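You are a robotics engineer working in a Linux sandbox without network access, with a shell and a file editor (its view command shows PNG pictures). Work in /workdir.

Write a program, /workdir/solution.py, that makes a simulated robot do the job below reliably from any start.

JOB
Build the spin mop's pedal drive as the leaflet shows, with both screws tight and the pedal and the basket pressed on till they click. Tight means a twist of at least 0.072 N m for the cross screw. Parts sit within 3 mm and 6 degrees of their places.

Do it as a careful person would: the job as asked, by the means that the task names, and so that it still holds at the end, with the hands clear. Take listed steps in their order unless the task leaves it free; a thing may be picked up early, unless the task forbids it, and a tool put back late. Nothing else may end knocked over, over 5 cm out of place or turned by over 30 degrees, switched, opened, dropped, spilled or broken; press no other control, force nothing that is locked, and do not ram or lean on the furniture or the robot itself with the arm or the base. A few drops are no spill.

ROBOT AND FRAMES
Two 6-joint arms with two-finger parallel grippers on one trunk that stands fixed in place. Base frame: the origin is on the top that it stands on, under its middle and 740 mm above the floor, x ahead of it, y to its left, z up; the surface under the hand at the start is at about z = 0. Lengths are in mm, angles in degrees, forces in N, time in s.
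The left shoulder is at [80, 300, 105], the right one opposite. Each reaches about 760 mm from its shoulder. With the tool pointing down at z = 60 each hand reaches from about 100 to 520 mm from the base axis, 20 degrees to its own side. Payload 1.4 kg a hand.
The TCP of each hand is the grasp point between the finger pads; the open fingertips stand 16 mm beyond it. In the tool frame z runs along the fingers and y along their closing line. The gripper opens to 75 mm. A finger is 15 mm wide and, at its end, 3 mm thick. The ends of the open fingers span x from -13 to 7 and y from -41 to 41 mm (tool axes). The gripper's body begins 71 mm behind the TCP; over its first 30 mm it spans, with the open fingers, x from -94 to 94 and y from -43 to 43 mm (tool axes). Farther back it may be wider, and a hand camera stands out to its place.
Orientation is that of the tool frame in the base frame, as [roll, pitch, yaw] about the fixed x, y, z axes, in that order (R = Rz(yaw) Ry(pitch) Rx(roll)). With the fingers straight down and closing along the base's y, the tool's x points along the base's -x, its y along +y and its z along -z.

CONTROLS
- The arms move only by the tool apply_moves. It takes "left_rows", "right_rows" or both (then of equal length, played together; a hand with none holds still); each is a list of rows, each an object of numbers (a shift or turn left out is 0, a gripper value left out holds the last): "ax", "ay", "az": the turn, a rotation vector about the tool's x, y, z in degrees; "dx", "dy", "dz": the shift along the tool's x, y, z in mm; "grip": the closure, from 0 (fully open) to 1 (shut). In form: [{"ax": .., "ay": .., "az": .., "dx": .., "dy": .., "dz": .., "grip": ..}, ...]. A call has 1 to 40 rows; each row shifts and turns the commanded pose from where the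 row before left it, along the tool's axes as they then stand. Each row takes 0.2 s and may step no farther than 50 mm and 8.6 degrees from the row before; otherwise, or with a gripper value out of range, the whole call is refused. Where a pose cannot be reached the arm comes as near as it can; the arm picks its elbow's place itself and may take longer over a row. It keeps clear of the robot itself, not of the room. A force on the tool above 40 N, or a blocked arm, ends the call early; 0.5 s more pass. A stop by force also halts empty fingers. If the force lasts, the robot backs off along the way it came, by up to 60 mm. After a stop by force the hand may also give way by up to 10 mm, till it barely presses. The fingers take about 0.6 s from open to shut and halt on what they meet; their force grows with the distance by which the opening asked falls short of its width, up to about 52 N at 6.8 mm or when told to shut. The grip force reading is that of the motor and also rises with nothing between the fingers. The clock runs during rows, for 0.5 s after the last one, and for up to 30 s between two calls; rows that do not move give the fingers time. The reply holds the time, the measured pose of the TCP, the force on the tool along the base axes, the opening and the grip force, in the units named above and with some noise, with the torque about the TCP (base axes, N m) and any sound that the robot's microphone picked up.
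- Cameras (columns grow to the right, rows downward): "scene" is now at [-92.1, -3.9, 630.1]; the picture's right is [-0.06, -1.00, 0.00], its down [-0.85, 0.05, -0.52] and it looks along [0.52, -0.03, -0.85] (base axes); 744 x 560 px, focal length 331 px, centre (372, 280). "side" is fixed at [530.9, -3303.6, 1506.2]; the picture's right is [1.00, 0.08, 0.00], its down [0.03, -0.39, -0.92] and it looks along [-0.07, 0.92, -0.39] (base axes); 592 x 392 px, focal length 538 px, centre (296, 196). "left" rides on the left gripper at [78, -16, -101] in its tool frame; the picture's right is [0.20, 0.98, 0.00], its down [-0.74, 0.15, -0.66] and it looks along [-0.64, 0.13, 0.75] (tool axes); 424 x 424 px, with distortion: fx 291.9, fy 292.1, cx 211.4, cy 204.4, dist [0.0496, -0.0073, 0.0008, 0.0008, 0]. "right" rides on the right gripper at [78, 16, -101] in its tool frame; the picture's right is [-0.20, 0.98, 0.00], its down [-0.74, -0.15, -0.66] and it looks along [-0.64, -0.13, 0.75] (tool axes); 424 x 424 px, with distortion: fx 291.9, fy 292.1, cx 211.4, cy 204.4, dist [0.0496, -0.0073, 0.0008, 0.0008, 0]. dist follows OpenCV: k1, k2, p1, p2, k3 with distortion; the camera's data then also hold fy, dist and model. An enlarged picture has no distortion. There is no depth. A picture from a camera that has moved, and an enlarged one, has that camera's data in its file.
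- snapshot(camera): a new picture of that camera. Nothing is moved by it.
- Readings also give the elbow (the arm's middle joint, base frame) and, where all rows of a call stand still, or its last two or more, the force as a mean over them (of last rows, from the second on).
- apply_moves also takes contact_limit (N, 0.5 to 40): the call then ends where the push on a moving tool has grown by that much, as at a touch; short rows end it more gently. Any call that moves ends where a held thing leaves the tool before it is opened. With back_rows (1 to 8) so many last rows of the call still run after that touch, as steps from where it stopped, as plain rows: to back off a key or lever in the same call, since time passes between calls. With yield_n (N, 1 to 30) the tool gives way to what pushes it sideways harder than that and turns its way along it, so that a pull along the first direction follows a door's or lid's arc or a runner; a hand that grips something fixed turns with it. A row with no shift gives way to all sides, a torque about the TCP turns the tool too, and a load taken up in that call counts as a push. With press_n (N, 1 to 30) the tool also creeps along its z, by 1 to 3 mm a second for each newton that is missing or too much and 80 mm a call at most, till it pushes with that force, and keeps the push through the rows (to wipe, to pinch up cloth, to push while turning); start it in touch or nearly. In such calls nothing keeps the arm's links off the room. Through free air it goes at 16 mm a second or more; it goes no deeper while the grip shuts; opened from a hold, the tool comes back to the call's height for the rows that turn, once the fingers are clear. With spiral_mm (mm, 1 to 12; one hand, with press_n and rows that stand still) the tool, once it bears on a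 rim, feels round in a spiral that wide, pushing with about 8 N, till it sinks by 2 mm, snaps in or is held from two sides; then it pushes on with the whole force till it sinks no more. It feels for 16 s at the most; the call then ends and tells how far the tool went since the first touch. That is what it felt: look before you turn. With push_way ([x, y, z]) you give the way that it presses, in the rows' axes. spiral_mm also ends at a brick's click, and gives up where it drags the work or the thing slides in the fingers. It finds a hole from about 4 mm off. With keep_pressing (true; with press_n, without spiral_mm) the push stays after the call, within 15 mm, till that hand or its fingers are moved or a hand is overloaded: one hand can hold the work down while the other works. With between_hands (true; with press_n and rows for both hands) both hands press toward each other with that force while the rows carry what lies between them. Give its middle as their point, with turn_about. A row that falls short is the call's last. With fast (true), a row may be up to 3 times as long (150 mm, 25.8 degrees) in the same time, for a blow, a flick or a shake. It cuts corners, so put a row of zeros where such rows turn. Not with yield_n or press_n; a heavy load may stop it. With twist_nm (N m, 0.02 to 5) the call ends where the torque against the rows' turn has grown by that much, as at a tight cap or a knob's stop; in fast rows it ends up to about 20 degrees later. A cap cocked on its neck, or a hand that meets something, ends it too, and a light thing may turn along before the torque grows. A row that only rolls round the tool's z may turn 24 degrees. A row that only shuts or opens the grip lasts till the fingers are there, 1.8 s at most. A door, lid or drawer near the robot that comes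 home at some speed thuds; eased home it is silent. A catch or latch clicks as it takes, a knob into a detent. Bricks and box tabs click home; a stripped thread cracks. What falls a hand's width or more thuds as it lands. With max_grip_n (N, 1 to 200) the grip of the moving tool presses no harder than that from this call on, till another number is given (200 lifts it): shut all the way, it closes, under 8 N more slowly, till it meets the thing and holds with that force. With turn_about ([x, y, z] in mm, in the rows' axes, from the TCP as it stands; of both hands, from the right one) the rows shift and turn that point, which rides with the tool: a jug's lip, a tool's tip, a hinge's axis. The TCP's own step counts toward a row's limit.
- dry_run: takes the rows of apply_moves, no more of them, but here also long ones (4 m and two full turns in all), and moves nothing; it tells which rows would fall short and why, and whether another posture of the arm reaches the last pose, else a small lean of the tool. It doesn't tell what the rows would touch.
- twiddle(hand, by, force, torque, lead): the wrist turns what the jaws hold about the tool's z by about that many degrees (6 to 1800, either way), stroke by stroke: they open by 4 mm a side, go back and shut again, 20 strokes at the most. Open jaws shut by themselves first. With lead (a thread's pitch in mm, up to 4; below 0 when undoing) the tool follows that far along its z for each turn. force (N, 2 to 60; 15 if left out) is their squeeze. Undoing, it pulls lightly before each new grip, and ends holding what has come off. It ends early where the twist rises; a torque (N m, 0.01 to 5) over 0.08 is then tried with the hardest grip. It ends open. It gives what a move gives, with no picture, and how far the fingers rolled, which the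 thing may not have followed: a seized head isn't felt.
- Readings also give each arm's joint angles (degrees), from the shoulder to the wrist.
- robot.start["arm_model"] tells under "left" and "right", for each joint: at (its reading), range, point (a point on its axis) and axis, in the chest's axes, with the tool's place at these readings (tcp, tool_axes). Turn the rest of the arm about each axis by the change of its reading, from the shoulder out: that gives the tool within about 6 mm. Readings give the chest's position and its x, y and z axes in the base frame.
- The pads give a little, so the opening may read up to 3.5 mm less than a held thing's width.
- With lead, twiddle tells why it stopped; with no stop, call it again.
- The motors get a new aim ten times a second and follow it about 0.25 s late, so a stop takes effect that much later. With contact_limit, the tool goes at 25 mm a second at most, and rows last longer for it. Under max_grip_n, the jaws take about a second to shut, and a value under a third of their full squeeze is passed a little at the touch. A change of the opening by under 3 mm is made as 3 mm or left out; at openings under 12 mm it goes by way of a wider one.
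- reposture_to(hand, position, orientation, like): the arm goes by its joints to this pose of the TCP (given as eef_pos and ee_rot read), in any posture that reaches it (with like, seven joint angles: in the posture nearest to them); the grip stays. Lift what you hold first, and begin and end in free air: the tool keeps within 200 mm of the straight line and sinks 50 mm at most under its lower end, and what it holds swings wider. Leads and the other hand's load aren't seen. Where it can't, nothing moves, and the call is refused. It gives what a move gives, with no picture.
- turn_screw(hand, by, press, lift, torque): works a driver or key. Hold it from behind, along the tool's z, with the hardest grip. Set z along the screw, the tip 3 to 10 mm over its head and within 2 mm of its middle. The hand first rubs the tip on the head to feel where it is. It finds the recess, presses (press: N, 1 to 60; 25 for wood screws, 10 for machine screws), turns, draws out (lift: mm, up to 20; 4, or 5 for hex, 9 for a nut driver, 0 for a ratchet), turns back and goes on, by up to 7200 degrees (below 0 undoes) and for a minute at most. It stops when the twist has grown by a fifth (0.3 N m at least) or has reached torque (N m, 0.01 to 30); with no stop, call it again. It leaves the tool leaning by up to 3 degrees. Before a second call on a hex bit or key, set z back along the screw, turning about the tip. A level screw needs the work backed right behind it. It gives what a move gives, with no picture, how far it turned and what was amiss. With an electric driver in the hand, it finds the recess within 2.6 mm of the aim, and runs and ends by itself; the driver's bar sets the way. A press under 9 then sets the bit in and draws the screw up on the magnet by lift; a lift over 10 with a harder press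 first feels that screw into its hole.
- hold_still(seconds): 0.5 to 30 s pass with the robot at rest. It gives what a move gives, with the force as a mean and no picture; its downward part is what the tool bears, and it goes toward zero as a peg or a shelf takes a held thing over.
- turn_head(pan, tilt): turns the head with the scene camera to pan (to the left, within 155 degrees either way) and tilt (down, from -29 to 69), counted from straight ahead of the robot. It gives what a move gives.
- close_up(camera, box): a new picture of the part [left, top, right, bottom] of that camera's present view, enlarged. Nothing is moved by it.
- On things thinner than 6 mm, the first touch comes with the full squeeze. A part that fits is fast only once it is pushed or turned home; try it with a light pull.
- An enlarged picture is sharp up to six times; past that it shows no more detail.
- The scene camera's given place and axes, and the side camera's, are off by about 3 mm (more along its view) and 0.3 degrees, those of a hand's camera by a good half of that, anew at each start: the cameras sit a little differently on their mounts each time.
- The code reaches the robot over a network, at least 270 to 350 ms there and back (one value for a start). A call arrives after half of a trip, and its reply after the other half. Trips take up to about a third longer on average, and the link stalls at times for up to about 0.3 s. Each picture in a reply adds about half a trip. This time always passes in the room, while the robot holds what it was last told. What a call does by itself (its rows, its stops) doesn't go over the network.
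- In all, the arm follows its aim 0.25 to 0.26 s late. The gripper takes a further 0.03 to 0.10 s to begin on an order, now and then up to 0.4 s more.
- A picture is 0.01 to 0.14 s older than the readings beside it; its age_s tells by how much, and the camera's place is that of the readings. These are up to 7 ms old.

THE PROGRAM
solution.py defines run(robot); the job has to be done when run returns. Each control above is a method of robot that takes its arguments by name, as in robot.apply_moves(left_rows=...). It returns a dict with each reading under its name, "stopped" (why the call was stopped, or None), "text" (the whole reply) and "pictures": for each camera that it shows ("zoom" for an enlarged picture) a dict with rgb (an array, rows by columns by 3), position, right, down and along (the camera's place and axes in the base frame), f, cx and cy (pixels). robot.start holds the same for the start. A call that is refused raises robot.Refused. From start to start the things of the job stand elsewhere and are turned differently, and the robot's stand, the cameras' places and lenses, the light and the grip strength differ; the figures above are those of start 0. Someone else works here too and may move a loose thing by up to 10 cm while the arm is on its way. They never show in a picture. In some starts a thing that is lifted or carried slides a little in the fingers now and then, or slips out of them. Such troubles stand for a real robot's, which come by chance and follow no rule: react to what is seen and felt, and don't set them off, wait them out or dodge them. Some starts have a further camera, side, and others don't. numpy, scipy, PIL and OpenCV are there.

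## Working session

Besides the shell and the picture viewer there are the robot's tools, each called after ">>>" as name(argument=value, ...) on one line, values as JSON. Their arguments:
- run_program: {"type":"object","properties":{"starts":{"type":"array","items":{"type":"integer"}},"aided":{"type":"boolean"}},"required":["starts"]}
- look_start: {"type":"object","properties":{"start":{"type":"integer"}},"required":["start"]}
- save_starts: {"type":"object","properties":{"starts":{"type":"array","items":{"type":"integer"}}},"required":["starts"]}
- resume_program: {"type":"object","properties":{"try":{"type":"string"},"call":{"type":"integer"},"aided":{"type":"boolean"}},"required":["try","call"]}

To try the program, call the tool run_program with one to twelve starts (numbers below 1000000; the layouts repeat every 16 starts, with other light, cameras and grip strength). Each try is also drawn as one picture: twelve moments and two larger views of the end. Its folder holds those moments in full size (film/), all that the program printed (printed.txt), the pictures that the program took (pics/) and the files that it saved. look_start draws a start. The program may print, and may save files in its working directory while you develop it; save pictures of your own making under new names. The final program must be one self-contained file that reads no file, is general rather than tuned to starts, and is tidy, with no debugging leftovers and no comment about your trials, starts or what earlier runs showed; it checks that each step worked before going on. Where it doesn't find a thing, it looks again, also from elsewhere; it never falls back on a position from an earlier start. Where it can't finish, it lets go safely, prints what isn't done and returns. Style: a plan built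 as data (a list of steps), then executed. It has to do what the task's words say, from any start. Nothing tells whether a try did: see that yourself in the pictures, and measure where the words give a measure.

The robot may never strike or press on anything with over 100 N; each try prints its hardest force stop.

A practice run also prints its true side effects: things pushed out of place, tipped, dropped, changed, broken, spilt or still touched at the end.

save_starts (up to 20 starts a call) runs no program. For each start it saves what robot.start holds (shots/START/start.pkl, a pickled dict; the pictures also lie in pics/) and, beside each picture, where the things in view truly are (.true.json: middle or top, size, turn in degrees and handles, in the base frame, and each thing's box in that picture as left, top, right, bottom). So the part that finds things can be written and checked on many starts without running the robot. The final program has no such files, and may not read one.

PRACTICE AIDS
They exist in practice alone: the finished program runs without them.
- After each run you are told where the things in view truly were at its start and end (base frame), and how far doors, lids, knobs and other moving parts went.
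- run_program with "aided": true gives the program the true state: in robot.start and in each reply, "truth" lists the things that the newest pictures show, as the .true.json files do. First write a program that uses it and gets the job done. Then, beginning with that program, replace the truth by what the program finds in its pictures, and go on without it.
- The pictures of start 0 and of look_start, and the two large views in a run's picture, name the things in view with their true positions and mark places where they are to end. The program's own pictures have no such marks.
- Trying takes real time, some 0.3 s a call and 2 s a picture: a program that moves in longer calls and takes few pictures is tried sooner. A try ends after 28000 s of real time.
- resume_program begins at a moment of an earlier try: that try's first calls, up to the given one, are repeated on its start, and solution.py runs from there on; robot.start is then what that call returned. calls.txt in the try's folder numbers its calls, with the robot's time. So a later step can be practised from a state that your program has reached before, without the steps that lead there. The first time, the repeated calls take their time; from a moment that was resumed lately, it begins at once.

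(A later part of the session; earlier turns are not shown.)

```bash
cd /workdir && cat src/d_parts.py src/e_see.py
```

```text
# ---------------------------------------------------------------- the things of the job
# Each has its origin in the middle of its underside, the spring in its very middle. The housing's tongue points along -y.

FLOOR, WALL_TOP, INNER_WALL, CHANNEL_X, AXLE_Y = 4.0, 12.0, 44.6, -49.85, 2.05
PINS = {"white gear": -31.13, "yellow gear": 16.86, "spindle": 59.9}
POSTS = [(-74.25, 34.1), (-74.25, -34.1)]
COVER_SEAT, COVER_TOP, PEG, SQUARE_PHASE = 12.9, 25.1, (-0.25, -42.0), radians(15)
SCREW_SHANK, SCREW_LENGTH, SCREW_LYING, SPRING_ON_REST = 14.0, 18.0, radians(80), 11.6
CARD = shift(y=-94) @ spin(radians(-27), 0)


def housing_shape():
    solids = [box(-86, 86, -47, 47, 0, FLOOR), box(-61.85, -37.9, -105.2, -47, 0, FLOOR)]
    solids += [box(*outline, FLOOR, WALL_TOP) for outline in (
        (-86, 86, 44.6, 47), (83.55, 86, -47, 44.6), (-86, -83.55, -47, 44.6), (-83.55, -59.35, -47, -44.6),
        (-40.35, 83.55, -47, -44.6))]
    solids += [box(*outline, FLOOR, 9) for outline in (
        (-61.85, -59.35, -105.2, 44.6), (-40.35, -37.9, -105.2, -20.4), (-59.35, -40.35, -105.2, -102.7),
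        (-45.65, -43.05, 20.4, 44.6))]
    solids += [cone(x, y, 6, 6, FLOOR, 35.1) for x, y in POSTS]
    for x, top in zip(PINS.values(), (31.5, 31.5, 26.5)):
        solids += [cone(x, AXLE_Y, 2.72, 2.72, FLOOR, top - 1.5), cone(x, AXLE_Y, 2.72, 1.5, top - 1.5, top)]
    return Shape(solids, "teal", 1.5, [edge for x, y in POSTS for edge in hole(x, y, 35.1, 2.5)])


def cover_shape():
    boss = PINS["spindle"], AXLE_Y
    solids = [box(-86, 86, -47, 47, 0, COVER_TOP), box(-25.65, 13.35, -5.5, 9.5, COVER_TOP, 35.2),
              cone(*boss, 14, 14, COVER_TOP, 37, 40)]
    return Shape(solids, "teal", 1.5, hole(*boss, 37, 7.1, 32) + [edge for x, y in POSTS for edge in hole(x, y, COVER_TOP, 2.87)])


def bar_shape():
    outline, peg = tooth(2.41, 8.1, (1.9, 1.95, 0.55)), shift(*PEG)
    solids = [box(-8.5, 2.41, -57, 57, 0, 9.55), box(2.41, 8.23, -57, -0.57, 0, 9.55),
              box(-3.95, 3.95, -3.95, 3.95, 9.55, 16.5, frame=peg), Solid(square(3.95), square(3.2), 16.5, 18.3, frame=peg)]
    return Shape(solids + [Solid(outline, outline, 0, 8.9, frame=shift(y=10.25 + 7.85 * k)) for k in range(6)], "black", 1.2)


def spring_shape(phase=0.0):
    t = np.linspace(-3.5, 3.5, 113)
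    along = np.interp(t, [-3.5, -2.85, 2.85, 3.5], [-13.8, -13.13, 13.13, 13.8])
    return Shape([], None, 0.7, wire(np.c_[5.1 * sin(2 * pi * t + phase), along, 5.1 * cos(2 * pi * t + phase)], 0.75))


def rest_shape():
    return Shape([box(-16, 16, -22, 22, 0, 5.5), box(6.45, 9.75, -20.2, 20.2, 5.5, 8.7), box(-9.75, -6.45, -20.2, 20.2, 5.5, 8.7)],
                 "wood", 1.0)


def yellow_shape():
    return Shape(gear(22, 0, 10) + gear(10, 10, 21.1) + [cone(0, 0, 8.1, 8.1, 21.1, 29, 32)], "yellow", 1.0, hole(0, 0, 29, 4.25))


def white_shape():
    return Shape(gear(28, 11.9, 20) + [cone(0, 0, 8.1, 8.1, 20, 29.1, 32)], "white", 1.0, hole(0, 0, 29.1, 4.25))


def spindle_shape():
    top = spin(SQUARE_PHASE)
    return Shape(gear(12, 0, 9.9) + [
        cone(0, 0, 6.39, 6.39, 9.9, 46, 32), cone(0, 0, 6.39, 4.6, 46, 47, 32), box(-4.19, 4.19, -4.19, 4.19, 47, 62.5, frame=top),
        Solid(square(4.19), square(2.8), 62.5, 63.9, frame=top)], "red", 1.0)


def pedal_shape():
    inner, outer = bevelled(23.6, 14.5, 0.9), bevelled(25, 15.9, 1.5)
    ribs = [box(-21, 21, y - 1.27, y + 1.27, 13.8, 16) for y in 6.04 * (np.arange(4) - 1.5)]
    return Shape([Solid(inner, outer, 9.2, 10.6), Solid(outer, outer, 10.6, 12.4), Solid(outer, inner, 12.4, 13.8)] + ribs, "blue", 1.0)


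def basket_shape():
    slope = np.tan(pi / 40)
    low, high = (np.array([[r - 2.4, (2.4 - r) * slope], [r, -r * slope], [r, r * slope], [r - 2.4, (r - 2.4) * slope]]) for r in (46.4, 61.9))
    wall = [Solid(low, high, 0, 62, edged=False, frame=spin(k * pi / 20)) for k in range(40)]
    rim = cone(0, 0, 46.4, 61.9, 0, 62, 60).edges + hole(0, 0, 62, 59.5, 60)
    return Shape(wall + [cone(0, 0, 46.4, 46.4, 0, 3, 40, edged=False), box(-7.7, 7.7, -7.7, 7.7, 3, 22.4)], "white", 2.0, rim)


def screw_shape():
    return Shape([cone(0, 0, 1.45, 2.45, 0, 0.8, 16), cone(0, 0, 2.45, 2.45, 0.8, SCREW_SHANK, 16),
                  cone(0, 0, 4.62, 4.62, SCREW_SHANK, 17, 20), cone(0, 0, 4.62, 3.73, 17, SCREW_LENGTH, 20)], None, 0.5,
                 hole(0, 0, SCREW_LENGTH, 2.96))


def block_shape():
    return Shape([box(-36, 36, -20, 20, 0, 3), box(-28, 28, -13, 13, 3, 11)], "wood", 1.2, hole(-15, 0, 11, 2.6) + hole(15, 0, 11, 2.6))


def turned_solids(profile, section):
    return [Solid(r0 * section, r1 * section, z0, z1, SMOOTH, SMOOTH) for (z0, r0), (z1, r1) in zip(profile, profile[1:])]


def bit_shape(length=35):
    return Shape(turned_solids([(0, 0.7), (2.4, 2.7), (12, 3), (length, 3)], ring(0, 0, 1, 12)), "black", 0.6, hole(0, 0, 15.9, 3.05))


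def driver_shape():
    profile = [(101.6, 7), (103.6, 10.7), (108.6, 13.1), (118.6, 12), (128.6, 11.9), (139.6, 15.2), (153.6, 15.9), (177, 16.3),
               (197, 14.9), (202, 10.8), (204.7, 7)]
    section = ring(0, 0, 1, 20) / norm(ring(0, 0, 1, 20), 2.5, axis=1, keepdims=True) * [0.93, 1]
    return Shape(turned_solids(profile, section) + bit_shape(16).solids, "handle", 1.5, flaw=3.0)


def leaflet_shape():
    return Shape([box(-210, 210, 0, 1, 0, 297, frame=CARD)], None, 4.0)


def slab(x0, x1, y0, y1, top, bottom=0):
    return box(x0, x1, y0, y1, bottom, top, edged=False)


def post(r, top, x=0, y=0, bottom=0):
    return cone(x, y, 1.04 * r, 1.04 * r, bottom, top, 8, edged=False)


TIP, PAD_X = 16.0, 1.0
ANY_WAY, EITHER_WAY, ACROSS = tuple(range(0, 360, 15)), (0, 180), (90, 270)


@dataclass(eq=False)
class Grasp:
    """Where a thing is pinched, in its own frame; how far below that the fingertips may go; its width there; the turns
    of the closing line from its y, the tilts about that line and the leans about its y; the force; and the turns about
    its z through which it is to be swung at its goal. The angles are in degrees."""
    centre: tuple
    depth: float
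    width: float
    yaws: tuple
    tilts: tuple = (0, 8, -8, 16, -16, 24, -24, 32, -32, -40, -47)
    leans: tuple = (0,)
    force: float = 30
    swings: tuple = (0,)

    @cached_property
    def poses(self):
        """The tool's poses in the thing's frame."""
        lean, yaw, tilt = radians(list(product(self.leans, self.yaws, self.tilts))).T
        depth = (self.depth - 5 * np.abs(sin(tilt))) / cos(tilt)
        return pose(turn(1, lean) @ turn(2, yaw) @ turn(1, tilt) @ DOWN, self.centre) @ shift(-PAD_X, 0, depth - TIP)


class HeadGrasp(Grasp):
    """A lying screw's head, pinched by the very ends of the fingers. Its tilts are to the sides."""

    @cached_property
    def poses(self):
        lean, yaw, tilt = radians(list(product(self.leans, self.yaws, self.tilts))).T
        skew, slant = wrap(yaw, pi), np.clip((lean + SCREW_LYING) / 0.35, -1, 1)
        turned = turn(1, -SCREW_LYING) @ turn(2, skew) @ turn(0, tilt) @ turn(1, lean + SCREW_LYING) @ turn(2, yaw - skew) @ DOWN
        return pose(turned, self.centre) @ shift(slant * cos(yaw) - 1.5, 0, 3.2 - 0.3 * np.abs(slant) - 6 * np.abs(tilt) - TIP)


@dataclass
class Kind:
    """A thing's shape, the turn after which it looks the same, the rough solids that the hands keep clear of,
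    its grasps (all but the first only serve to move it about the table), how it lies on the table, into how many
    turns that look nearly alike its period falls, and the merit that a fit must have for it to count as found."""
    shape: Shape
    period: float
    blocks: list
    grasps: list = ()
    lie: np.ndarray = field(default_factory=lambda: np.eye(4))
    twins: int = 1
    least: float = 0.72

    def resting(self, T):
        """The pose near T in which it lies on the table."""
        return levelled(T @ inv(self.lie)) @ self.lie

    @cached_property
    def hull(self):
        """Points all over the rough solids."""
        return np.concatenate([np.r_[s.corners, (s.corners + np.roll(s.corners, 1, 0)) / 2] for s in self.blocks])

    @cached_property
    def footprint(self):
        """Points all over the ground that it takes as it lies."""
        corners = carry(self.lie, self.hull)
        grid = np.mgrid[-120:121:12.0, -120:121:12.0, 0:1].reshape(3, -1).T
        under = carry(inv(self.lie), grid)
        below = np.any([solid.hides(under, np.tile(self.lie[2, :3], (len(under), 1))) for solid in self.blocks], axis=0)
        return np.r_[under[below], self.hull[cv2.convexHull(corners[:, :2].astype(np.float32), returnPoints=False)[:, 0]]]


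def kinds():
    housing, cover, rest, block = housing_shape(), cover_shape(), rest_shape(), block_shape()
    handle = Grasp((0, 0, 163), 11.5, 32.2, EITHER_WAY, leans=(-85.6,), force=200)
    head = HeadGrasp((0, 0, 15.5), 0, 9.2, EITHER_WAY, (0,), (-38, -42, -46, -54, -63, -72, -80), force=45)
    return {
        "housing": Kind(housing, 2 * pi, housing.solids[:11] + [post(6, 35.1, *at) for at in POSTS]
                        + [post(2.7, 31.5, x, AXLE_Y) for x in PINS.values()],
                        [Grasp((PINS["yellow gear"], AXLE_Y, 21), 7, 5.4, ANY_WAY, force=52)]),
        "cover": Kind(cover, 2 * pi, cover.solids[:2] + [post(14, 37, PINS["spindle"], AXLE_Y)],
                      [Grasp((-4, 2, 30.5), 4.2, 15, EITHER_WAY, force=40), Grasp((PINS["spindle"], AXLE_Y, 32), 5.7, 28, ANY_WAY, force=52)]),
        "basket": Kind(basket_shape(), pi / 2, [cone(0, 0, 50, 65, 0, 62, 8, edged=False)],
                       [Grasp((0, 0, 18), 6, 15.4, EITHER_WAY + ACROSS, (-8, -14, -20, -26), force=52)]),
        "white gear": Kind(white_shape(), pi / 14, [post(37.4, 20), post(8.1, 29)], [Grasp((0, 0, 25), 3.8, 16.2, ANY_WAY)]),
        "yellow gear": Kind(yellow_shape(), pi, [post(29.9, 10), post(14.9, 21.1), post(8.1, 29)],
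                            [Grasp((0, 0, 25.5), 3.4, 16.2, ANY_WAY)], twins=11),
        "spindle": Kind(spindle_shape(), pi / 2, [post(17.3, 10), post(6.4, 64)], [Grasp((0, 0, 39), 8, 12.8, ANY_WAY)], twins=3),
        "bar": Kind(bar_shape(), 2 * pi, [slab(-8.5, 8.2, -57, 57, 9.6), post(5, 18.3, *PEG)], [Grasp((-0.13, -15, 7), 2.7, 16.7, ACROSS)]),
        "pedal": Kind(pedal_shape(), pi, [slab(-25, 25, -16, 16, 16)],
                      [Grasp((0, 0, 11.5), 7.5, 31.8, EITHER_WAY, force=52), Grasp((0, 0, 11.5), 7.5, 50, ACROSS)]),
        "rest": Kind(rest, pi, rest.solids),
        "block": Kind(block, pi, block.solids),
        "screwdriver": Kind(driver_shape(), 2 * pi, [slab(-15, 15, -17, 17, 205, 102), slab(-3, 3, -5, 5, 102)],
                            [replace(handle, yaws=(0,), swings=(52, 26, 0, -26, -52)), handle], shift(-102, 0, 3) @ spin(radians(85.6), 1), least=0.58),
        "spring": Kind(spring_shape(), pi, [slab(-6, 6, -14.5, 14.5, 6, -6)],
                       [Grasp((0, 0, 0), 2.6, 11.7, ACROSS, force=15), Grasp((0, 0, 1.5), 3.5, 29, EITHER_WAY, force=8)], shift(z=5.85)),
        "screw": Kind(screw_shape(), 2 * pi, [post(4.6, SCREW_LENGTH)],
                      [head, replace(head, yaws=(0, 25, -25, 180, 205, 155), tilts=(0, 12, -12), leans=tuple(range(-120, -39, 10)))],
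                      shift(z=3.6) @ spin(SCREW_LYING, 1) @ shift(z=-9)),
        "leaflet": Kind(leaflet_shape(), 2 * pi, [Solid(rect(-215, 215, -99, 97), rect(-215, 215, 38, 97), 0, 270, edged=False),
                                                  slab(-2000, 2000, 105, 500, 2000)]),
    }
# ---------------------------------------------------------------- pictures

def tint(colour, rgb):
    """How much white-balanced pixels (the table is 1, 1, 1) look like the colour, from 0 to 1."""
    r, g, b = rgb[..., 0], rgb[..., 1], rgb[..., 2]
    level = (r + g + b) / 3 + 0.05
    pale = np.clip((0.5 - (rgb.max(-1) - rgb.min(-1)) / level) / 0.2, 0, 1)
    if colour == "teal":
        value = (np.minimum(g, b + 0.1 * level) - r - 1.5 * np.maximum(0, b - g - 0.12 * level)) / level / 0.55
    elif colour == "yellow":
        value = (np.minimum(r, g / 0.8) - b) / level / 0.9 * np.clip((g / (r + 0.01) - 0.66) / 0.08, 0, 1)
    elif colour == "wood":
        value = (r - b) / level / 0.55 * np.clip((g / (r + 0.01) - 0.48) / 0.08, 0, 1)
    elif colour == "red":
        value = (r - 1.35 * np.maximum(g, b)) / level / 0.7
    elif colour == "blue":
        value = (b - np.maximum(r, 1.15 * g)) / level / 0.45
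    elif colour == "black":
        value = (0.85 - level) / 0.4 * pale
    elif colour == "handle":
        value = tint("red", rgb) + tint("black", rgb)
    else:
        value = (level - 0.85) / 0.6 * pale
    return np.clip(value, 0, 1)


def sample(image, pixels):
    """Bilinear values of the image at a grid of pixels."""
    grid = pixels.astype(np.float32)
    return cv2.remap(image, grid[..., 0], grid[..., 1], cv2.INTER_LINEAR, borderMode=cv2.BORDER_REPLICATE)


def blurred(image, sigma):
    return cv2.GaussianBlur(image, (0, 0), sigma)


def slopes(image):
    return [cv2.Sobel(image, cv2.CV_32F, 1 - k, k, scale=1 / 8) for k in (0, 1)]


class View:
    """An undistorted picture with its lens; 'pose' is the best guess of where the camera stood."""

    def __init__(self, picture, where, white=None, covers=(), camera=None):
        self.raw, self.camera = picture["rgb"], camera
        self.f, self.centre = float(picture["f"]), np.array([picture["cx"], picture["cy"]]) - 0.5
        self.size = np.array(self.raw.shape[1::-1])
        self.pose, self.covers = where, covers
        self.white = self.table_colour() if white is None else white
        self.rgb = self.raw.astype(np.float32) / self.white.astype(np.float32)
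        self.tints, self.levels = {}, {}

    def table_colour(self):
        """The commonest grey that is not dark."""
        pixels = cv2.blur(self.raw, (5, 5))[::4, ::4].reshape(-1, 3).astype(float)
        grey = pixels[(np.ptp(pixels, axis=1) < 0.22 * pixels.mean(1)) & (pixels.mean(1) > 75)]
        return np.median(grey, axis=0) if len(grey) > 50 else np.full(3, 135.0)

    @cached_property
    def grain(self):
        """The slope that mere noise gives."""
        return float(np.median(norm(np.dstack(slopes(blurred(self.rgb, 0.9)))[::3, ::3], axis=2)))

    @cached_property
    def free(self):
        """The pixels that none of the covering outlines (the robot's own body) takes."""
        mask = np.ones(self.raw.shape[:2], np.uint8)
        for points in self.covers:
            ahead = points[points[:, 2] > 10]
            if len(ahead) > 2:
                cv2.fillConvexPoly(mask, cv2.convexHull(self.pixel(ahead).clip(-2e4, 2e4).round().astype(np.int32)), 0)
        return mask

    @cached_property
    def speckle(self):
        """Small grey marks on grey ground, as bare metal makes them."""
        smooth = blurred(self.rgb, 0.7)
        ground = cv2.medianBlur(self.raw, 31) / self.white.astype(np.float32)
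        grey = (np.ptp(smooth, axis=2) < 0.3 * smooth.mean(2) + 0.03) & (np.ptp(ground, axis=2) < 0.25 * ground.mean(2))
        return np.clip(np.abs(smooth.mean(2) / (ground.mean(2) + 0.02) - 1) / 0.25 - 0.15, 0, 1) * grey

    @cached_property
    def strange(self):
        """The pixels that show neither the bare table nor a shadow on it."""
        smooth = blurred(self.rgb, 1.2)
        level = smooth.mean(2)
        return cv2.morphologyEx(((np.ptp(smooth, axis=2) > 0.22 * level) | (level < 0.42)).astype(np.uint8), cv2.MORPH_OPEN, np.ones((3, 3)))

    def tinted(self, colour):
        if colour not in self.tints:
            self.tints[colour] = tint(colour, blurred(self.rgb, 0.7))
        return self.tints[colour]

    def features(self, colour, scale):
        """At a reduced scale: the edges' direction (as a doubled angle) and the slope of the tint."""
        if (colour, scale) not in self.levels:
            small = cv2.resize(self.rgb, None, fx=scale, fy=scale, interpolation=cv2.INTER_AREA)
            gx, gy = slopes(blurred(small, 0.6))
            strength = (gx * gx + gy * gy).sum(2)
            layers = [layer.sum(2) / (strength + 0.04 ** 2) for layer in (gx * gx - gy * gy, 2 * gx * gy)]
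            layers += [-3 * g for g in slopes(tint(colour, small))] if colour else [0 * strength] * 2
            free = cv2.resize(self.free, small.shape[1::-1], interpolation=cv2.INTER_NEAREST)
            self.levels[colour, scale] = blurred(np.dstack(layers) * free[..., None], 0.7)
        return self.levels[colour, scale]

    def pixel(self, local):
        return self.centre + self.f * local[..., :2] / np.maximum(local[..., 2:], 1.0)

    def project(self, points):
        return self.pixel(carry(inv(self.pose), points))

    def rays(self, pixels):
        offsets = (np.asarray(pixels, float) - self.centre) / self.f
        return np.concatenate([offsets, np.ones_like(offsets[..., :1])], -1) @ self.pose[:3, :3].T

    def on_level(self, pixels, z):
        ways = self.rays(pixels)
        return self.pose[:3, 3] + ways * ((z - self.pose[2, 3]) / np.minimum(ways[..., 2:], -1e-3))

    def shows(self, pixels, margin=3):
        column, row = np.moveaxis(pixels.round().clip(0, self.size - 1).astype(int), -1, 0)
        return ((pixels > margin) & (pixels < self.size - 1 - margin)).all(-1) & (self.free[row, column] > 0)


class Edges:
    """The edge points of a shape at the pose T that a view shows, given other things that may hide them."""

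    def __init__(self, view, shape, T, others=(), most=500):
        self.view, self.shape = view, shape
        points, tangents, n1, n2, kind = shape.marks
        eye = carry(inv(T), view.pose[:3, 3])
        ways = unit(eye - points)
        f1, f2 = (n1 * ways).sum(1), (n2 * ways).sum(1)
        contour = np.where(kind == WIRE, True, (f1 * f2 < 0) & (kind != OPENING))
        use = contour | np.where(kind == OPENING, f2 > 0.2, (f1 > 0) & (f2 > 0) & (kind == SHARP))
        use &= np.abs((tangents * ways).sum(1)) < 0.97
        pick = np.flatnonzero(use)
        pick = pick[np.linspace(0, len(pick) - 1, min(len(pick), 3 * most)).astype(int)]
        points, tangents, n1, n2, kind, ways, contour = (x[pick] for x in (points, tangents, n1, n2, kind, ways, contour))
        outward = unit(np.cross(tangents, ways))
        outward *= np.sign(np.where(kind == WIRE, n1[:, 2], (outward * (n1 + n2)).sum(1)) + 1e-9)[:, None]
        points = points + outward * np.abs(n1[:, 2:]) * (kind == WIRE)[:, None]
        lifted = points + 0.12 * outward * contour[:, None] + 0.3 * ways
        shown = ~shape.hides(lifted, ways)
        whole = shown.sum()
        shown &= view.shows(view.project(carry(T, points)))
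        for other, place in others:
            into = inv(place) @ T
            shown[shown] = ~other.hides(carry(into, lifted[shown]), ways[shown] @ into[:3, :3].T)
        self.share = shown.sum() / max(whole, 1)
        keep = np.flatnonzero(shown)
        keep = keep[np.linspace(0, len(keep) - 1, min(len(keep), most)).astype(int)]
        self.index = pick[keep]
        self.points, self.tangents, self.outward = points[keep], tangents[keep], outward[keep]
        gap = 0.2 + 2.5 * norm(eye - shape.centre) / view.f
        self.outline = contour[keep] & ~shape.hides(self.points + gap * self.outward + 60 * ways[keep], -ways[keep])

    def drawn(self, local):
        """Pixels and outward normals of the points, with the shape at this pose in the camera's frame."""
        at = self.view.pixel(carry(local, self.points))
        along = self.view.pixel(carry(local, self.points + 0.1 * self.tangents)) - at
        normal = unit(along[:, ::-1] * [1, -1])
        out = self.view.pixel(carry(local, self.points + 0.1 * self.outward)) - at
        return at, normal * np.sign((normal * out).sum(1) + 1e-12)[:, None]

    def search(self, local, reach):
        """Looks along each point's normal for the picture's edge: its pixel, the normal and a weight."""
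        at, normal = self.drawn(local)
        steps = np.arange(-np.ceil(reach) - 4, np.ceil(reach) + 4.1, 0.5)
        line = at[:, None] + normal[:, None] * steps[:, None]
        side = (normal[:, ::-1] * [1, -1])[:, None]
        colours = sum(sample(self.view.rgb, line + k * side) for k in (-1, 0, 1)) / 3
        slope = norm(gaussian_filter1d(colours, 1.6, axis=1, order=1), axis=2) * 2
        score = slope / (slope + 0.12)
        if self.shape.colour:
            own = sample(self.view.tinted(self.shape.colour), line)
            inner, outer = np.roll(own, 5, 1), np.roll(own, -5, 1)
            change = np.clip(inner - outer, 0, 1)
            score *= np.where(self.outline[:, None], 0.15 + 0.85 * change, 0.1 + 0.4 * np.maximum(inner, outer))
        peak = (slope >= np.roll(slope, 1, 1)) & (slope > np.roll(slope, -1, 1)) & (np.abs(steps) <= reach)
        best = np.argmax(score * peak * np.exp(-0.5 * (steps / (0.7 * reach)) ** 2), axis=1).clip(1, len(steps) - 2)
        rows = np.arange(len(at))
        left, mid, right = slope[rows, best - 1], slope[rows, best], slope[rows, best + 1]
        offset = steps[best] + 0.25 * np.clip((right - left) / np.maximum(2 * mid - left - right, 1e-6), -2, 2)
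        found = at + normal * offset[:, None]
        clear = peak[rows, best] & (mid > max(0.012, 2.2 * min(self.view.grain, 0.015))) & self.view.shows(found, 2)
        return found, normal, score[rows, best] * clear

    def terms(self, local, found, normal, weight, spread):
        """Normal equations for a twist of the shape in its own frame, and the points' misses in pixels."""
        p = carry(local, self.points)
        miss = ((found - self.view.pixel(p)) * normal).sum(1)
        pull = np.c_[normal, -(normal * p[:, :2]).sum(1) / p[:, 2]] * (self.view.f / p[:, 2:]) @ local[:3, :3]
        J = np.c_[pull, np.cross(self.points, pull)]
        w = weight * np.clip(1 - (miss / spread) ** 2, 0, 1) ** 2
        return (J.T * w) @ J, J.T @ (w * miss), miss


@dataclass
class Fit:
    """A shape fitted to a picture: its pose, the share of its outline and of all its edges that the picture
    bears out, the share of them that is in sight, and the information on the pose."""
    view: View
    pose: np.ndarray
    outline: float = 0.0
    edges: float = 0.0
    share: float = 0.0
    information: np.ndarray = field(default_factory=lambda: np.zeros((6, 6)))

    def __post_init__(self):
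        self.local = inv(self.view.pose) @ self.pose
        self.merit = (self.outline + self.edges) / 2

    def covariance(self, shape):
        """The doubt of the pose, with that which flaws of the shape add, most of all to its distance."""
        depth = (inv(self.local)[:3, 3] - shape.centre) * shape.flaw / shape.radius
        flaws = np.diag(np.r_[[0.1] * 3, [shape.flaw / shape.radius] * 3] ** 2) + np.pad(np.outer(depth, depth), (0, 3))
        return np.linalg.inv(self.information + np.diag(doubt(100, 60) ** -2)) + flaws


def stiffness_of(shape, T, spread, axes):
    """The information on a twist of the shape at T, given the doubt of its middle along and about the axes."""
    into = adjoint(pose(axes.T @ T[:3, :3]) @ pose(at=-shape.centre))
    return into.T @ np.diag(1 / spread ** 2) @ into


def fit(view, shape, start, spread, reach, others=(), axes=np.eye(3)):
    """Refines a pose on the edges. 'spread' is the start's doubt along and about the axes;
    'reach' is how far, in mm, the edges are sought at first."""
    stiffness, T = stiffness_of(shape, start, spread, axes), start
    for stage, share in enumerate((1, 0.7, 0.45, 0.25, 0.12, 0, 0)):
        if stage in (0, 2, 5):
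            edges = Edges(view, shape, T, others)
            if len(edges.points) < 12:
                return Fit(view, start)
        local = inv(view.pose) @ T
        pixels = max(2.5, min(45, share * reach * view.f / max(carry(local, shape.centre)[2], 50)))
        found, normal, weight = edges.search(local, pixels)
        trust = min(1, 150 / len(weight)) / (0.15 * pixels) ** 2
        for narrow in (1.6, 1.0, 0.7):
            H, push, miss = edges.terms(inv(view.pose) @ T, found, normal, weight * trust, narrow * pixels)
            T = T @ from_twist(np.linalg.solve(H + stiffness, push - stiffness @ to_twist(inv(start) @ T)))
    borne = (np.abs(miss) < 1.3) & (weight > 0.03)
    outline = (borne & (weight > 0.05))[edges.outline].mean() if edges.outline.sum() > 12 else borne.mean()
    return Fit(view, T, outline, borne.mean(), edges.share, H)


def sweep(view, shape, T, reach, others=(), level=True):
    """Slides the shape's edges over the picture by up to 'reach' mm. Gives the best score and the pose there,
    at the same height or, if not 'level', at the same distance."""
    edges = Edges(view, shape, T, others, 250)
    if len(edges.points) < 12:
        return 0.0, T
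    local = inv(view.pose) @ T
    middle = carry(local, shape.centre)
    scale = 2 ** (np.round(2 * np.log2(min(1, max(middle[2], 50) / (view.f * shape.grain * 0.8)))) / 2)
    at, normal = edges.drawn(local)
    at = ((at + 0.5) * scale - 0.5).round().astype(int)
    low, span = at.min(0), int(reach * view.f / max(middle[2], 50) * scale) + 1
    template = np.zeros((*(at.max(0) - low + 1)[::-1], 4), np.float32)
    nx, ny = normal.T
    np.add.at(template, tuple((at - low).T[::-1]), np.c_[nx * nx - ny * ny, 2 * nx * ny, normal * edges.outline[:, None]])
    window = cv2.warpAffine(view.features(shape.colour, scale), np.float32([[1, 0, span - low[0]], [0, 1, span - low[1]]]),
                            (template.shape[1] + 2 * span, template.shape[0] + 2 * span), flags=cv2.INTER_NEAREST)
    _, score, _, best = cv2.minMaxLoc(cv2.matchTemplate(window, template, cv2.TM_CCORR) / len(at))
    pixel, centre = view.pixel(middle) + (np.array(best) - span) / scale, carry(T, shape.centre)
    there = view.on_level(pixel, centre[2]) if level else view.pose[:3, 3] + view.rays(pixel) * middle[2]
    return score, pose(at=there - centre) @ T


def locate(view, shape, starts, reach, spread, others=(), axes=np.eye(3), level=True):
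    """The best fit of a shape from several start poses, each of which may be off by 'reach' mm."""
    swept = sorted((sweep(view, shape, T, reach, others, level) for T in starts), key=lambda s: -s[0])
    if reach > 15:
        near = carry(swept[0][1], shape.centre)
        swept = [sweep(view, shape, pose(at=near - carry(T, shape.centre)) @ T, 0.3 * shape.radius + 3, others, level) for T in starts]
        swept.sort(key=lambda s: -s[0])
    fits = [fit(view, shape, T, spread, 1.5 * shape.grain + 0.03 * shape.radius, others, axes) for T in [starts[0]] + [T for _, T in swept[:3]]]
    return max(fits, key=lambda f: f.merit * min(1, 0.5 + f.share / 0.3) + 0.02 * (f is fits[0]))
```

```bash
cd /workdir && cat src/f_body.py src/g_model.py src/h_arm.py
```

```text
# ---------------------------------------------------------------- the robot's body

FINGER = np.array([[14.9, -3.5, 3.0], [-14.1, -35.5, 7.7], [-61.0, -80.0, 28.0]])  # tool z, x of the slanted edge, thickness
STRAIGHT_EDGE, FINGERS_SEEM_NEARER = 6.5, 1.4
FOLDED = radians([0, -35, 25, -25, 0, 0])
MAST = [Solid(rect(-25, 25, -25, 25), rect(-190, -140, -25, 25), 0, 560, edged=False), slab(-50, 42, -45, 45, 25)]
ARM_BASE = [post(48, 110), slab(-42, 42, -104, 104, 6)]
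KEEP_OUT = [Solid(ring(0, 0, 46, 8), ring(-120, 0, 42, 8), 0, 600, edged=False)] + MAST[1:] + [
    solid for y in (300, -300) for solid in (post(72, 165, 60, y), slab(18, 102, y - 104, y + 104, 6))]


def fingers(width, sections=2):
    """The fingers' shape in the tool's frame."""
    solids = []
    for side, k in product((1, -1), range(sections)):
        outer, inner = (rect(far, STRAIGHT_EDGE, *sorted([side * width / 2, side * (width / 2 + thick)])) for _, far, thick in FINGER[k:k + 2])
        solids.append(Solid(inner, outer, FINGER[k + 1, 0], FINGER[k, 0]))
    return Shape(solids, "black", 0.6)


def gripper_balls(hand, width):
    """Balls that fill the gripper, in the tool's frame: x, y, z, radius and the room that each should have."""
    balls = []
    for z in (14.4, 11, 7, 2, -4, -11, -20, -32, -46):
        far, r = np.interp(-z, -FINGER[:, 0], FINGER[:, 1]), np.interp(-z, -FINGER[:, 0], FINGER[:, 2]) / 2
        xs = np.linspace(far + r, STRAIGHT_EDGE - r, 2 + int((STRAIGHT_EDGE - far - 2 * r) / (2.2 * r + 2)))
        balls += [(x, side * (width / 2 + r), z, r, 1.5 + r / 2) for x in xs for side in (1, -1)]
    balls += [(x, y, -85, 17, 8) for x in (-78, -52, -26, -2) for y in (-36, -12, 12, 36)]
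    balls += [(-44, 0, -125, 38, 12), (-44, 0, -165, 42, 15), (78, -16 * SIDES[hand], -101, 20, 8)]
    return np.array(balls + [(x, -10 * SIDES[hand], -120, 14, 8) for x in (20, 50)])


def arm_balls(frames):
    """Balls that fill an arm from its shoulder to its wrist, for the frames that 'chain' gives."""
    steps = np.linspace(0, 1, 6)[:, None]
    links = steps * LINKS[2], FOREARM - (1 - steps) * [205, 0, 0], [[55, 0, -30], [55, 0, -80]]
    centres = np.concatenate([carry(frame, points) for frame, points in zip(frames[1:4], links)], -2)
    return centres, np.array([50, 40, 36, 36, 42, 55, 48, 38, 34, 34, 38, 46, 42, 42.0])


def arm_outlines(frames, hand, width):
    """Clouds of points whose hulls cover what the arm hides in a picture."""
    star = unit(np.array([v for v in product((-1, 0, 1), repeat=3) if any(v)], float))
    centres, radii = arm_balls(frames)
    balls = gripper_balls(hand, width)
    centres, radii = np.r_[centres, carry(frames[-1], balls[:, :3])], np.r_[radii, balls[:, 3]] + 10
    last = len(centres) - 1
    groups = [[k, k + 1] for k in range(11)] + [range(14, last - 4), [11, 12, 13, last - 4, last - 3], [last - 2, last - 1, last]]
    clouds = [(centres[group, None] + radii[group, None, None] * star).reshape(-1, 3) for group in map(list, groups)]
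    return clouds + [carry(foot_of(hand), solid.corners) for solid in ARM_BASE]


class Obstacles:
    """What a hand keeps clear of: the table, convex solids, the balls of the other arm and clutter of unknown shape."""

    def __init__(self, placed, balls, clutter):
        planes = [np.resize(np.c_[s.normals, -s.offsets], (10, 4)) @ inv(T) for solids, T in placed for s in solids]
        self.planes, self.balls, self.clutter = np.array(planes, np.float32), balls, clutter

    def room(self, points, radii, over_table=True):
        """The free distance around each ball."""
        spots = points.reshape(-1, 3).astype(np.float32)
        low, high = spots.min(0), spots.max(0)
        least = (self.planes[..., :3] * np.where(self.planes[..., :3] > 0, low, high)).sum(2) + self.planes[..., 3]
        free = np.minimum(spots[:, 2] if over_table else 80, self.clutter.distance(spots))
        for planes in self.planes[least.max(1) < 80]:
            free = np.minimum(free, (planes[:, :3] @ spots.T + planes[:, 3:]).max(0))
        for centre, radius in zip(*self.balls):
            if norm(centre - centre.clip(low, high)) < radius + 80:
                free = np.minimum(free, norm(spots - centre, axis=1) - radius)
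        return free.reshape(points.shape[:-1]) - radii


class Clutter:
    """A map of the places where something other than bare table or a known thing was seen."""
    CELL, CORNER, SIZE, HEIGHT = 4.0, np.array([-200.0, -900.0]), (300, 450), 33.0

    def __init__(self):
        self.taken = np.zeros(self.SIZE, bool)
        self.apart = np.full(self.SIZE, 1e3, np.float32)
        self.cells = np.dstack([np.dstack(np.indices(self.SIZE)) * self.CELL + self.CORNER, np.full(self.SIZE, 10.0)])

    def update(self, view, strange, known):
        pixels = view.project(self.cells)
        seen = view.shows(pixels) & (sample(known, pixels) == 0)
        self.taken = np.where(seen, sample(strange, pixels) > 0, self.taken)
        self.apart = cv2.distanceTransform((~self.taken).astype(np.uint8), cv2.DIST_L2, 5).clip(0, 250) * self.CELL

    def distance(self, points):
        i, j = ((points[:, :2] - self.CORNER) / self.CELL).round().clip(0, np.array(self.SIZE) - 1).astype(int).T
        aside, above = self.apart[i, j] - self.CELL, points[:, 2] - self.HEIGHT
        return np.where((aside > 0) & (above > 0), np.hypot(aside, above), np.maximum(aside, above))


# ---------------------------------------------------------------- calibration

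@dataclass
class Sighting:
    """A thing's pose in a camera's frame and its covariance, with the arm's joints and the side that their play was on.
    'spot' numbers the thing's place on the table; 'lie' is its pose in that place's frame."""
    camera: str
    q: np.ndarray
    slack: np.ndarray
    local: np.ndarray
    covariance: np.ndarray
    spot: int
    lie: np.ndarray


class Calibration:
    """The errors of both arms and of the cameras, estimated together with the places of the things seen at rest."""
    OFFSETS, FOOT, MOUNT, PLAY = slice(0, 6), slice(6, 12), slice(12, 18), slice(18, 24)
    ARM_DOUBT = np.r_[radians([1.5, 3, 3, 3, 3, 3]), doubt(14, [0.5, 0.5, 0.1]), doubt(0.4, 0.2), radians([0.06] * 6)]
    ARM_GUESS = np.r_[np.zeros(18), radians([0.11, 0.02, 0.02, 0.02, 0.02, 0.02])]
    WOBBLE = doubt(0.45, 0.13)
    HOME = radians([0, 25, -13, -12, 0, 0])

    def __init__(self, start):
        self.head = picture_pose(start["pictures"]["scene"])
        self.mounts = {hand: inv(read_pose(start, hand)) @ picture_pose(start["pictures"][hand]) for hand in SIDES}
        self.guess = np.r_[self.ARM_GUESS, self.ARM_GUESS, np.zeros(6)]
        self.doubt = np.r_[self.ARM_DOUBT, self.ARM_DOUBT, doubt([3, 3, 5], 0.3)]
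        self.x, self.sightings, self.eyes = self.guess.copy(), [], {hand: [] for hand in SIDES}

    def errors(self, hand, x=None):
        return (self.x if x is None else x)[0 if hand == "left" else 24:][:24]

    def foot(self, hand, x=None):
        return foot_of(hand) @ from_twist(self.errors(hand, x)[self.FOOT])

    def offsets(self, hand, slack, x=None):
        errors = self.errors(hand, x)
        return errors[self.OFFSETS] + errors[self.PLAY] * slack

    def frames(self, hand, q, slack=0, x=None):
        return chain(self.foot(hand, x), q + self.offsets(hand, slack, x))

    def mount(self, hand, x=None):
        return from_twist(self.errors(hand, x)[self.MOUNT]) @ self.mounts[hand]

    def camera(self, name, q=None, slack=0, x=None):
        if name == "scene":
            return self.head @ from_twist((self.x if x is None else x)[48:54])
        return self.frames(name, q, slack, x)[-1] @ self.mount(name, x)

    def add_mount(self, hand, eye):
        """Takes in a measurement of where a hand's camera sits on its tool."""
        self.eyes[hand].append(eye)
        self.mounts[hand][:3, 3] = np.median(self.eyes[hand], axis=0)

    def new_spot(self, T, spread):
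        """Opens a place on the table near the pose T, within so many mm, and gives its number."""
        place = [T[0, 3], T[1, 3], yaw_of(T)]
        self.x, self.guess = np.r_[self.x, place], np.r_[self.guess, place]
        self.doubt = np.r_[self.doubt, spread, spread, spread / 50]
        return (len(self.x) - 54) // 3 - 1

    def spot(self, number, x=None):
        return flat(*(self.x if x is None else x)[54:].reshape(-1, 3)[number].T)

    def add(self, sighting):
        """Takes the sighting in, and gives the thing's pose as the camera that saw it has it."""
        self.sightings.append(sighting)
        self.solve()
        resting = self.spot(sighting.spot) @ sighting.lie
        seen = self.camera(sighting.camera, sighting.q, sighting.slack) @ sighting.local
        wobble = np.diag(self.WOBBLE ** 2)
        return resting @ from_twist(wobble @ np.linalg.solve(wobble + sighting.covariance, to_twist(inv(resting) @ seen)))

    def solve(self):
        groups = []
        for name in {s.camera for s in self.sightings}:
            own = [s for s in self.sightings if s.camera == name]
            wobble = np.diag(self.WOBBLE ** 2)
            groups.append((name, *(np.array([getattr(s, key) for s in own]) for key in ("q", "slack", "local", "spot", "lie")),
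                           np.linalg.inv(np.linalg.cholesky([s.covariance + wobble for s in own]))))

        def misses(x):
            rows = [(weights @ to_twist(inv(self.spot(spots, x) @ lies) @ self.camera(name, q, slack, x) @ local)[..., None])[..., 0]
                    for name, q, slack, local, spots, lies, weights in groups]
            home = [(self.frames(hand, self.HOME, 0, x)[-1] - chain(foot_of(hand), self.HOME)[-1])[:3, 3] / 4 for hand in SIDES]
            return np.concatenate(rows + [np.concatenate(home)[None]])

        for _ in range(6):
            miss = misses(self.x)
            J = np.stack([(misses(self.x + 1e-3 * nudge) - miss) * 1e3 for nudge in np.diag(self.doubt)], -1)
            prior, step = (self.x - self.guess) / self.doubt, np.zeros(len(self.x))
            for again in range(4):
                left = miss + J @ step
                weight = 1 / (1 + (left ** 2).mean(1) / 4) if again else np.ones(len(miss))
                A, b = (J * np.sqrt(weight)[:, None, None]).reshape(-1, len(step)), (miss * np.sqrt(weight)[:, None]).ravel()
                step = -np.linalg.solve(A.T @ A + np.eye(len(step)), A.T @ b + prior)
            self.x = self.x + step * self.doubt
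            if np.abs(step[:54]).max() < 0.3:
                break


# ---------------------------------------------------------------- moving an arm

class Arm:
    """One arm. 'q' is what its joints read, 'goal' what they should and 'aim' what they were last told; poses are
    true ones, by the calibration. The joints stick: each stops short by a lag, which is learnt for both directions and added to the next order.
    'station' holds the postures in which it works while the other arm moves; without one it is folded up for that."""
    STIFFNESS = 1000 * np.array([80, 80, 80, 10, 10, 10.0])
    LAG = radians([[-0.22, -0.43, -0.3, -0.19, -0.37, -0.28], [0.22, 0.65, 0.35, 0.21, 0.33, 0.3]])

    def __init__(self, robot, hand, model):
        self.robot, self.hand, self.model = robot, hand, model
        self.lag, self.creep = self.LAG.copy(), self.LAG - self.LAG.mean(0)
        self.q, self.aim, self.goal, self.slack = None, None, None, np.zeros(6)
        self.load, self.grasp, self.squeeze, self.station = None, None, None, None
        self.read(robot.start)

    def read(self, reply):
        q = solve_joints(foot_of(self.hand), read_pose(reply, self.hand))
        if self.q is not None:
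            self.slack = np.clip(self.slack - (q - self.q) / radians(0.13), -1, 1)
        self.q, self.width, self.reply = q, reply[self.hand + "_width"], reply
        if self.load and "click" in reply["text"]:
            self.load.clicked = True

    @property
    def frames(self):
        return self.model.frames(self.hand, self.q, self.slack)

    @property
    def pose(self):
        return self.frames[-1]

    @property
    def force(self):
        return np.array(self.reply[self.hand + "_contact_force"])

    def twist(self, point):
        """The torque on the tool, in N m, about the vertical through a point."""
        return self.reply[self.hand + "_wrist_torque"][2] + np.cross(self.pose[:3, 3] - point, self.force)[2] / 1000

    def joints_for(self, T):
        """What the joints read when the tool has gone from here to the poses T."""
        true = solve_joints(self.model.foot(self.hand), T)
        travel = true - self.q - self.model.offsets(self.hand, self.slack)
        return true - self.model.offsets(self.hand, np.clip(self.slack - travel / radians(0.03), -1, 1))

    def levers(self, point, frames=None):
        """How a point that rides with the tool moves with each joint."""
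        return np.array([np.cross(F[:3, axis], point - F[:3, 3]) for F, axis in zip(frames or self.frames, AXES)]).T

    def anchor(self):
        """Tells the arm to be where it is, so that the aim is known."""
        self.aim, place = self.q, {key: self.reply[f"{self.hand}_{name}"] for key, name in (("position", "eef_pos"), ("orientation", "ee_rot"))}
        self.read(self.robot.reposture_to(hand=self.hand, **place))

    def send(self, aims, width=None, **options):
        """Plays rows through these aims of the joints. Tells whether all of them ran."""
        if self.aim is None:
            self.anchor()
        poses = chain(foot_of(self.hand), np.r_[[self.aim], aims])[-1]
        steps = to_twist(inv(poses[:-1]) @ poses[1:]) * [1, 1, 1, 180 / pi, 180 / pi, 180 / pi]
        long = np.flatnonzero((norm(steps[:, :3], axis=1) > 49.5) | (norm(steps[:, 3:], axis=1) > 8.5))
        if len(long):
            return self.send(np.insert(aims, long, (np.r_[[self.aim], aims][long] + aims[long]) / 2, axis=0), width, **options)
        rows = [dict(zip(("dx", "dy", "dz", "ax", "ay", "az"), step)) for step in steps.tolist()]
        if width is not None:
            rows = [dict(row, grip=float(np.clip(1 - width / 75, 0, 1))) for row in rows]
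        for first in range(0, len(rows), 40):
            self.read(self.robot.apply_moves(**{self.hand + "_rows": rows[first:first + 40]}, **options))
            if self.reply["stopped"] or any("out of reach" in key for key in self.reply):
                self.aim = None
                return False
        self.aim = aims[-1]
        return True

    def glide(self, aim, rows):
        if self.aim is None:
            self.anchor()
        return self.send(np.linspace(self.aim, aim, rows + 1)[1:])

    def led(self, path):
        """The aims that make the joints follow a path; a joint that is to stay keeps its aim."""
        travel = np.diff(np.r_[[self.q], path], axis=0)
        ahead = np.cumsum(travel[::-1], axis=0)[::-1]
        way = np.tanh(np.where(np.abs(travel) > radians(0.1), travel, ahead[0]) / radians(0.06))
        aims = path - self.lag.mean(0) + way * (self.lag[1] - self.lag[0]) / 2
        return aims if self.aim is None else np.where(travel.any(0), aims, self.aim)

    def relax(self):
        """Stops pushing, by aiming each joint at where it is."""
        self.send(self.q[None] - self.lag.mean(0))

    def follow(self, path, width=None, free=True):
        """Moves along a path of joint readings. In free air the lags are learnt from where it ends."""
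        if leeway(path).min() < 0:
            raise Trouble(f"the {self.hand} hand cannot reach that far")
        self.goal, last = path[-1], path[-1] - np.r_[[self.q], path][max(len(path) - 3, 0)]
        if not self.send(self.led(path), width):
            raise Trouble(f"the {self.hand} arm was stopped: {self.reply['stopped'] or 'out of reach'}")
        self.learn(last * free)

    def learn(self, last):
        """Learns the lags of the joints that have just moved by 'last' in free air.
        A large surprise comes from a load or a drift of the aim, and so holds for both directions."""
        side = (last < 0).astype(int), np.arange(6)
        surprise = (np.abs(last) > radians(0.1)) * np.clip(self.q - self.aim - self.lag[side], -0.02, 0.02)
        usual = np.clip(surprise, -0.006, 0.006)
        self.lag[side] += 0.2 * usual
        self.lag += surprise - 0.85 * usual

    def refresh(self):
        """Forgets the aim and the lags, which loads and contacts have shifted."""
        self.aim, self.lag = None, self.LAG.copy()

    def between(self, A, B, step):
        """Poses on the straight way from A to B, at most 'step' mm apart and closer at the end."""
        twist = to_twist(inv(A) @ B)
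        n = int(max(norm(twist[:3]), 250 * norm(twist[3:])) / step) + 1
        return np.array([A @ from_twist(twist * k / n) for k in [*range(1, n), n - 0.4, n - 0.1, n]])

    def line(self, T, step=15, width=None, free=True):
        self.follow(self.joints_for(self.between(self.pose, T, step)), width, free)

    def lifted(self, T, height):
        """The posture from which the shoulder alone lets the tool down by this much, to the pose T."""
        q = self.joints_for(T)
        return q - np.eye(6)[1] * height / norm(T[:2, 3] - self.model.frames(self.hand, q)[1][:2, 3])

    def hover(self, T, height, step=8):
        """Goes to where the shoulder alone lets the tool down to the pose T, by about this height."""
        self.line(self.model.frames(self.hand, self.lifted(T, height), self.slack)[-1], step)
        if self.pose[2, 3] < T[2, 3] + height - 3:
            self.rise(T[2, 3] + height - self.pose[2, 3])

    def trimmed(self, T, point, radius):
        """The posture, reached by shoulder and wrist alone, that has a point of the tool where the pose T has it and is
        turned alike about the vertical; and how far each joint's share of the way moves things within this radius."""
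        q = self.q.copy()
        for _ in range(3):
            frames = self.model.frames(self.hand, q, self.slack)
            here = carry(frames[-1], point)
            levers = np.r_[self.levers(here, frames), [[radius * F[2, axis] for F, axis in zip(frames, AXES)]]]
            miss = np.r_[carry(T, point) - here, radius * yaw_of(T @ inv(frames[-1]))]
            joints = [1, 3, 4, 5] if abs(levers[3, 5]) > 20 else max([1, 3, 4], [1, 3, 5], key=lambda j: abs(np.linalg.det(levers[:3, j])))
            q[joints] += np.linalg.solve(levers[:len(joints), joints], miss[:len(joints)])
        return q, np.abs(q - self.q) * norm(levers, axis=0)

    def settle(self, T, point, radius=0.0, within=0.5):
        """Moves the wrist till the shoulder alone would let a point of the tool down to where the pose T has it.
        Small steps would only make a joint stick and jump, so one that is off backs away and creeps up anew."""
        for tries in range(14):
            self.goal, misses = self.trimmed(T, point, radius)
            off = (misses > within + 0.03 * tries) & (np.arange(6) > 2)
            if not off.any():
                break
            side = (self.levers(carry(self.pose, point))[2] > 0).astype(int), np.arange(6)
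            before, aim = self.q, np.where(off, self.goal - self.creep[side], self.q) - self.lag.mean(0)
            self.send(aim + np.outer([1, 1, 0.7, 0.45, 0.25, 0.1, 0], radians(1.2) * off * (2 * side[0] - 1)))
            self.creep[side] += 0.3 * off * np.clip(self.q - self.goal, -0.01, 0.01)
            self.learn((self.q - before) * ~off * (np.abs(self.q - before) > radians(0.3)))
        say('settled after', tries)

    def sink(self, T, point, patience=1.5):
        """Lets a point of the tool down by the shoulder alone, to the height that the pose T has it at, or till the
        shoulder has fallen behind by 'patience' degrees. Gives how far it has stayed above that height."""
        behind, shoulder = 0.0, self.q[1] - self.lag[0, 1] - radians(0.2)
        for _ in range(60):
            here = carry(self.pose, point)
            above, lever = here[2] - carry(T, point)[2], -self.levers(here)[2, 1]
            if above < 0.8 or behind > radians(patience):
                break
            step = np.clip(0.7 * above / lever, radians(0.25), radians(0.6 + 100 / lever))
            aim = self.goal + np.clip(0.5 * (self.goal - self.q), -0.003, 0.003) - self.lag.mean(0)
            aim[1] = shoulder = shoulder + step
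            if not self.glide(aim, 3):
                break
            moved = (here[2] - carry(self.pose, point)[2]) / lever
            behind = 0.0 if moved > 0.6 * step else behind + step - moved
        return carry(self.pose, point)[2] - carry(T, point)[2]

    def push(self, posture, point, force):
        """Aims so far beyond a posture that the tool, held up there, pushes down at this point of it and does not lean."""
        frames = self.model.frames(self.hand, posture, self.slack)
        aim = posture - self.lag.mean(0) - force * self.levers(carry(frames[-1], point), frames)[2] / self.STIFFNESS
        if leeway(aim) < 0 or not self.glide(aim, 4):
            raise Trouble(f"the {self.hand} arm cannot push there")

    def rise(self, height):
        """Lifts the tool by the shoulder alone."""
        goal = self.pose[2, 3] + height
        for _ in range(4):
            angle = (goal - self.pose[2, 3]) / norm(self.levers(self.pose[:3, 3])[:, 1])
            self.follow(self.q - np.outer([0.4, 0.8, 1], np.eye(6)[1] * angle))
            if self.pose[2, 3] > goal - 1.5:
                return

    @property
    def grips(self):
        """Whether the shut fingers stand as far apart as they should on the thing."""
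        return -3.6 < self.width - self.grasp.width < 1.5

    def set_fingers(self, width, squeeze=None):
        options = {} if squeeze in (None, self.squeeze) else {"max_grip_n": squeeze}
        self.squeeze = squeeze or self.squeeze
        if self.aim is None:
            self.anchor()
        self.send(self.aim[None], width, **options)
```

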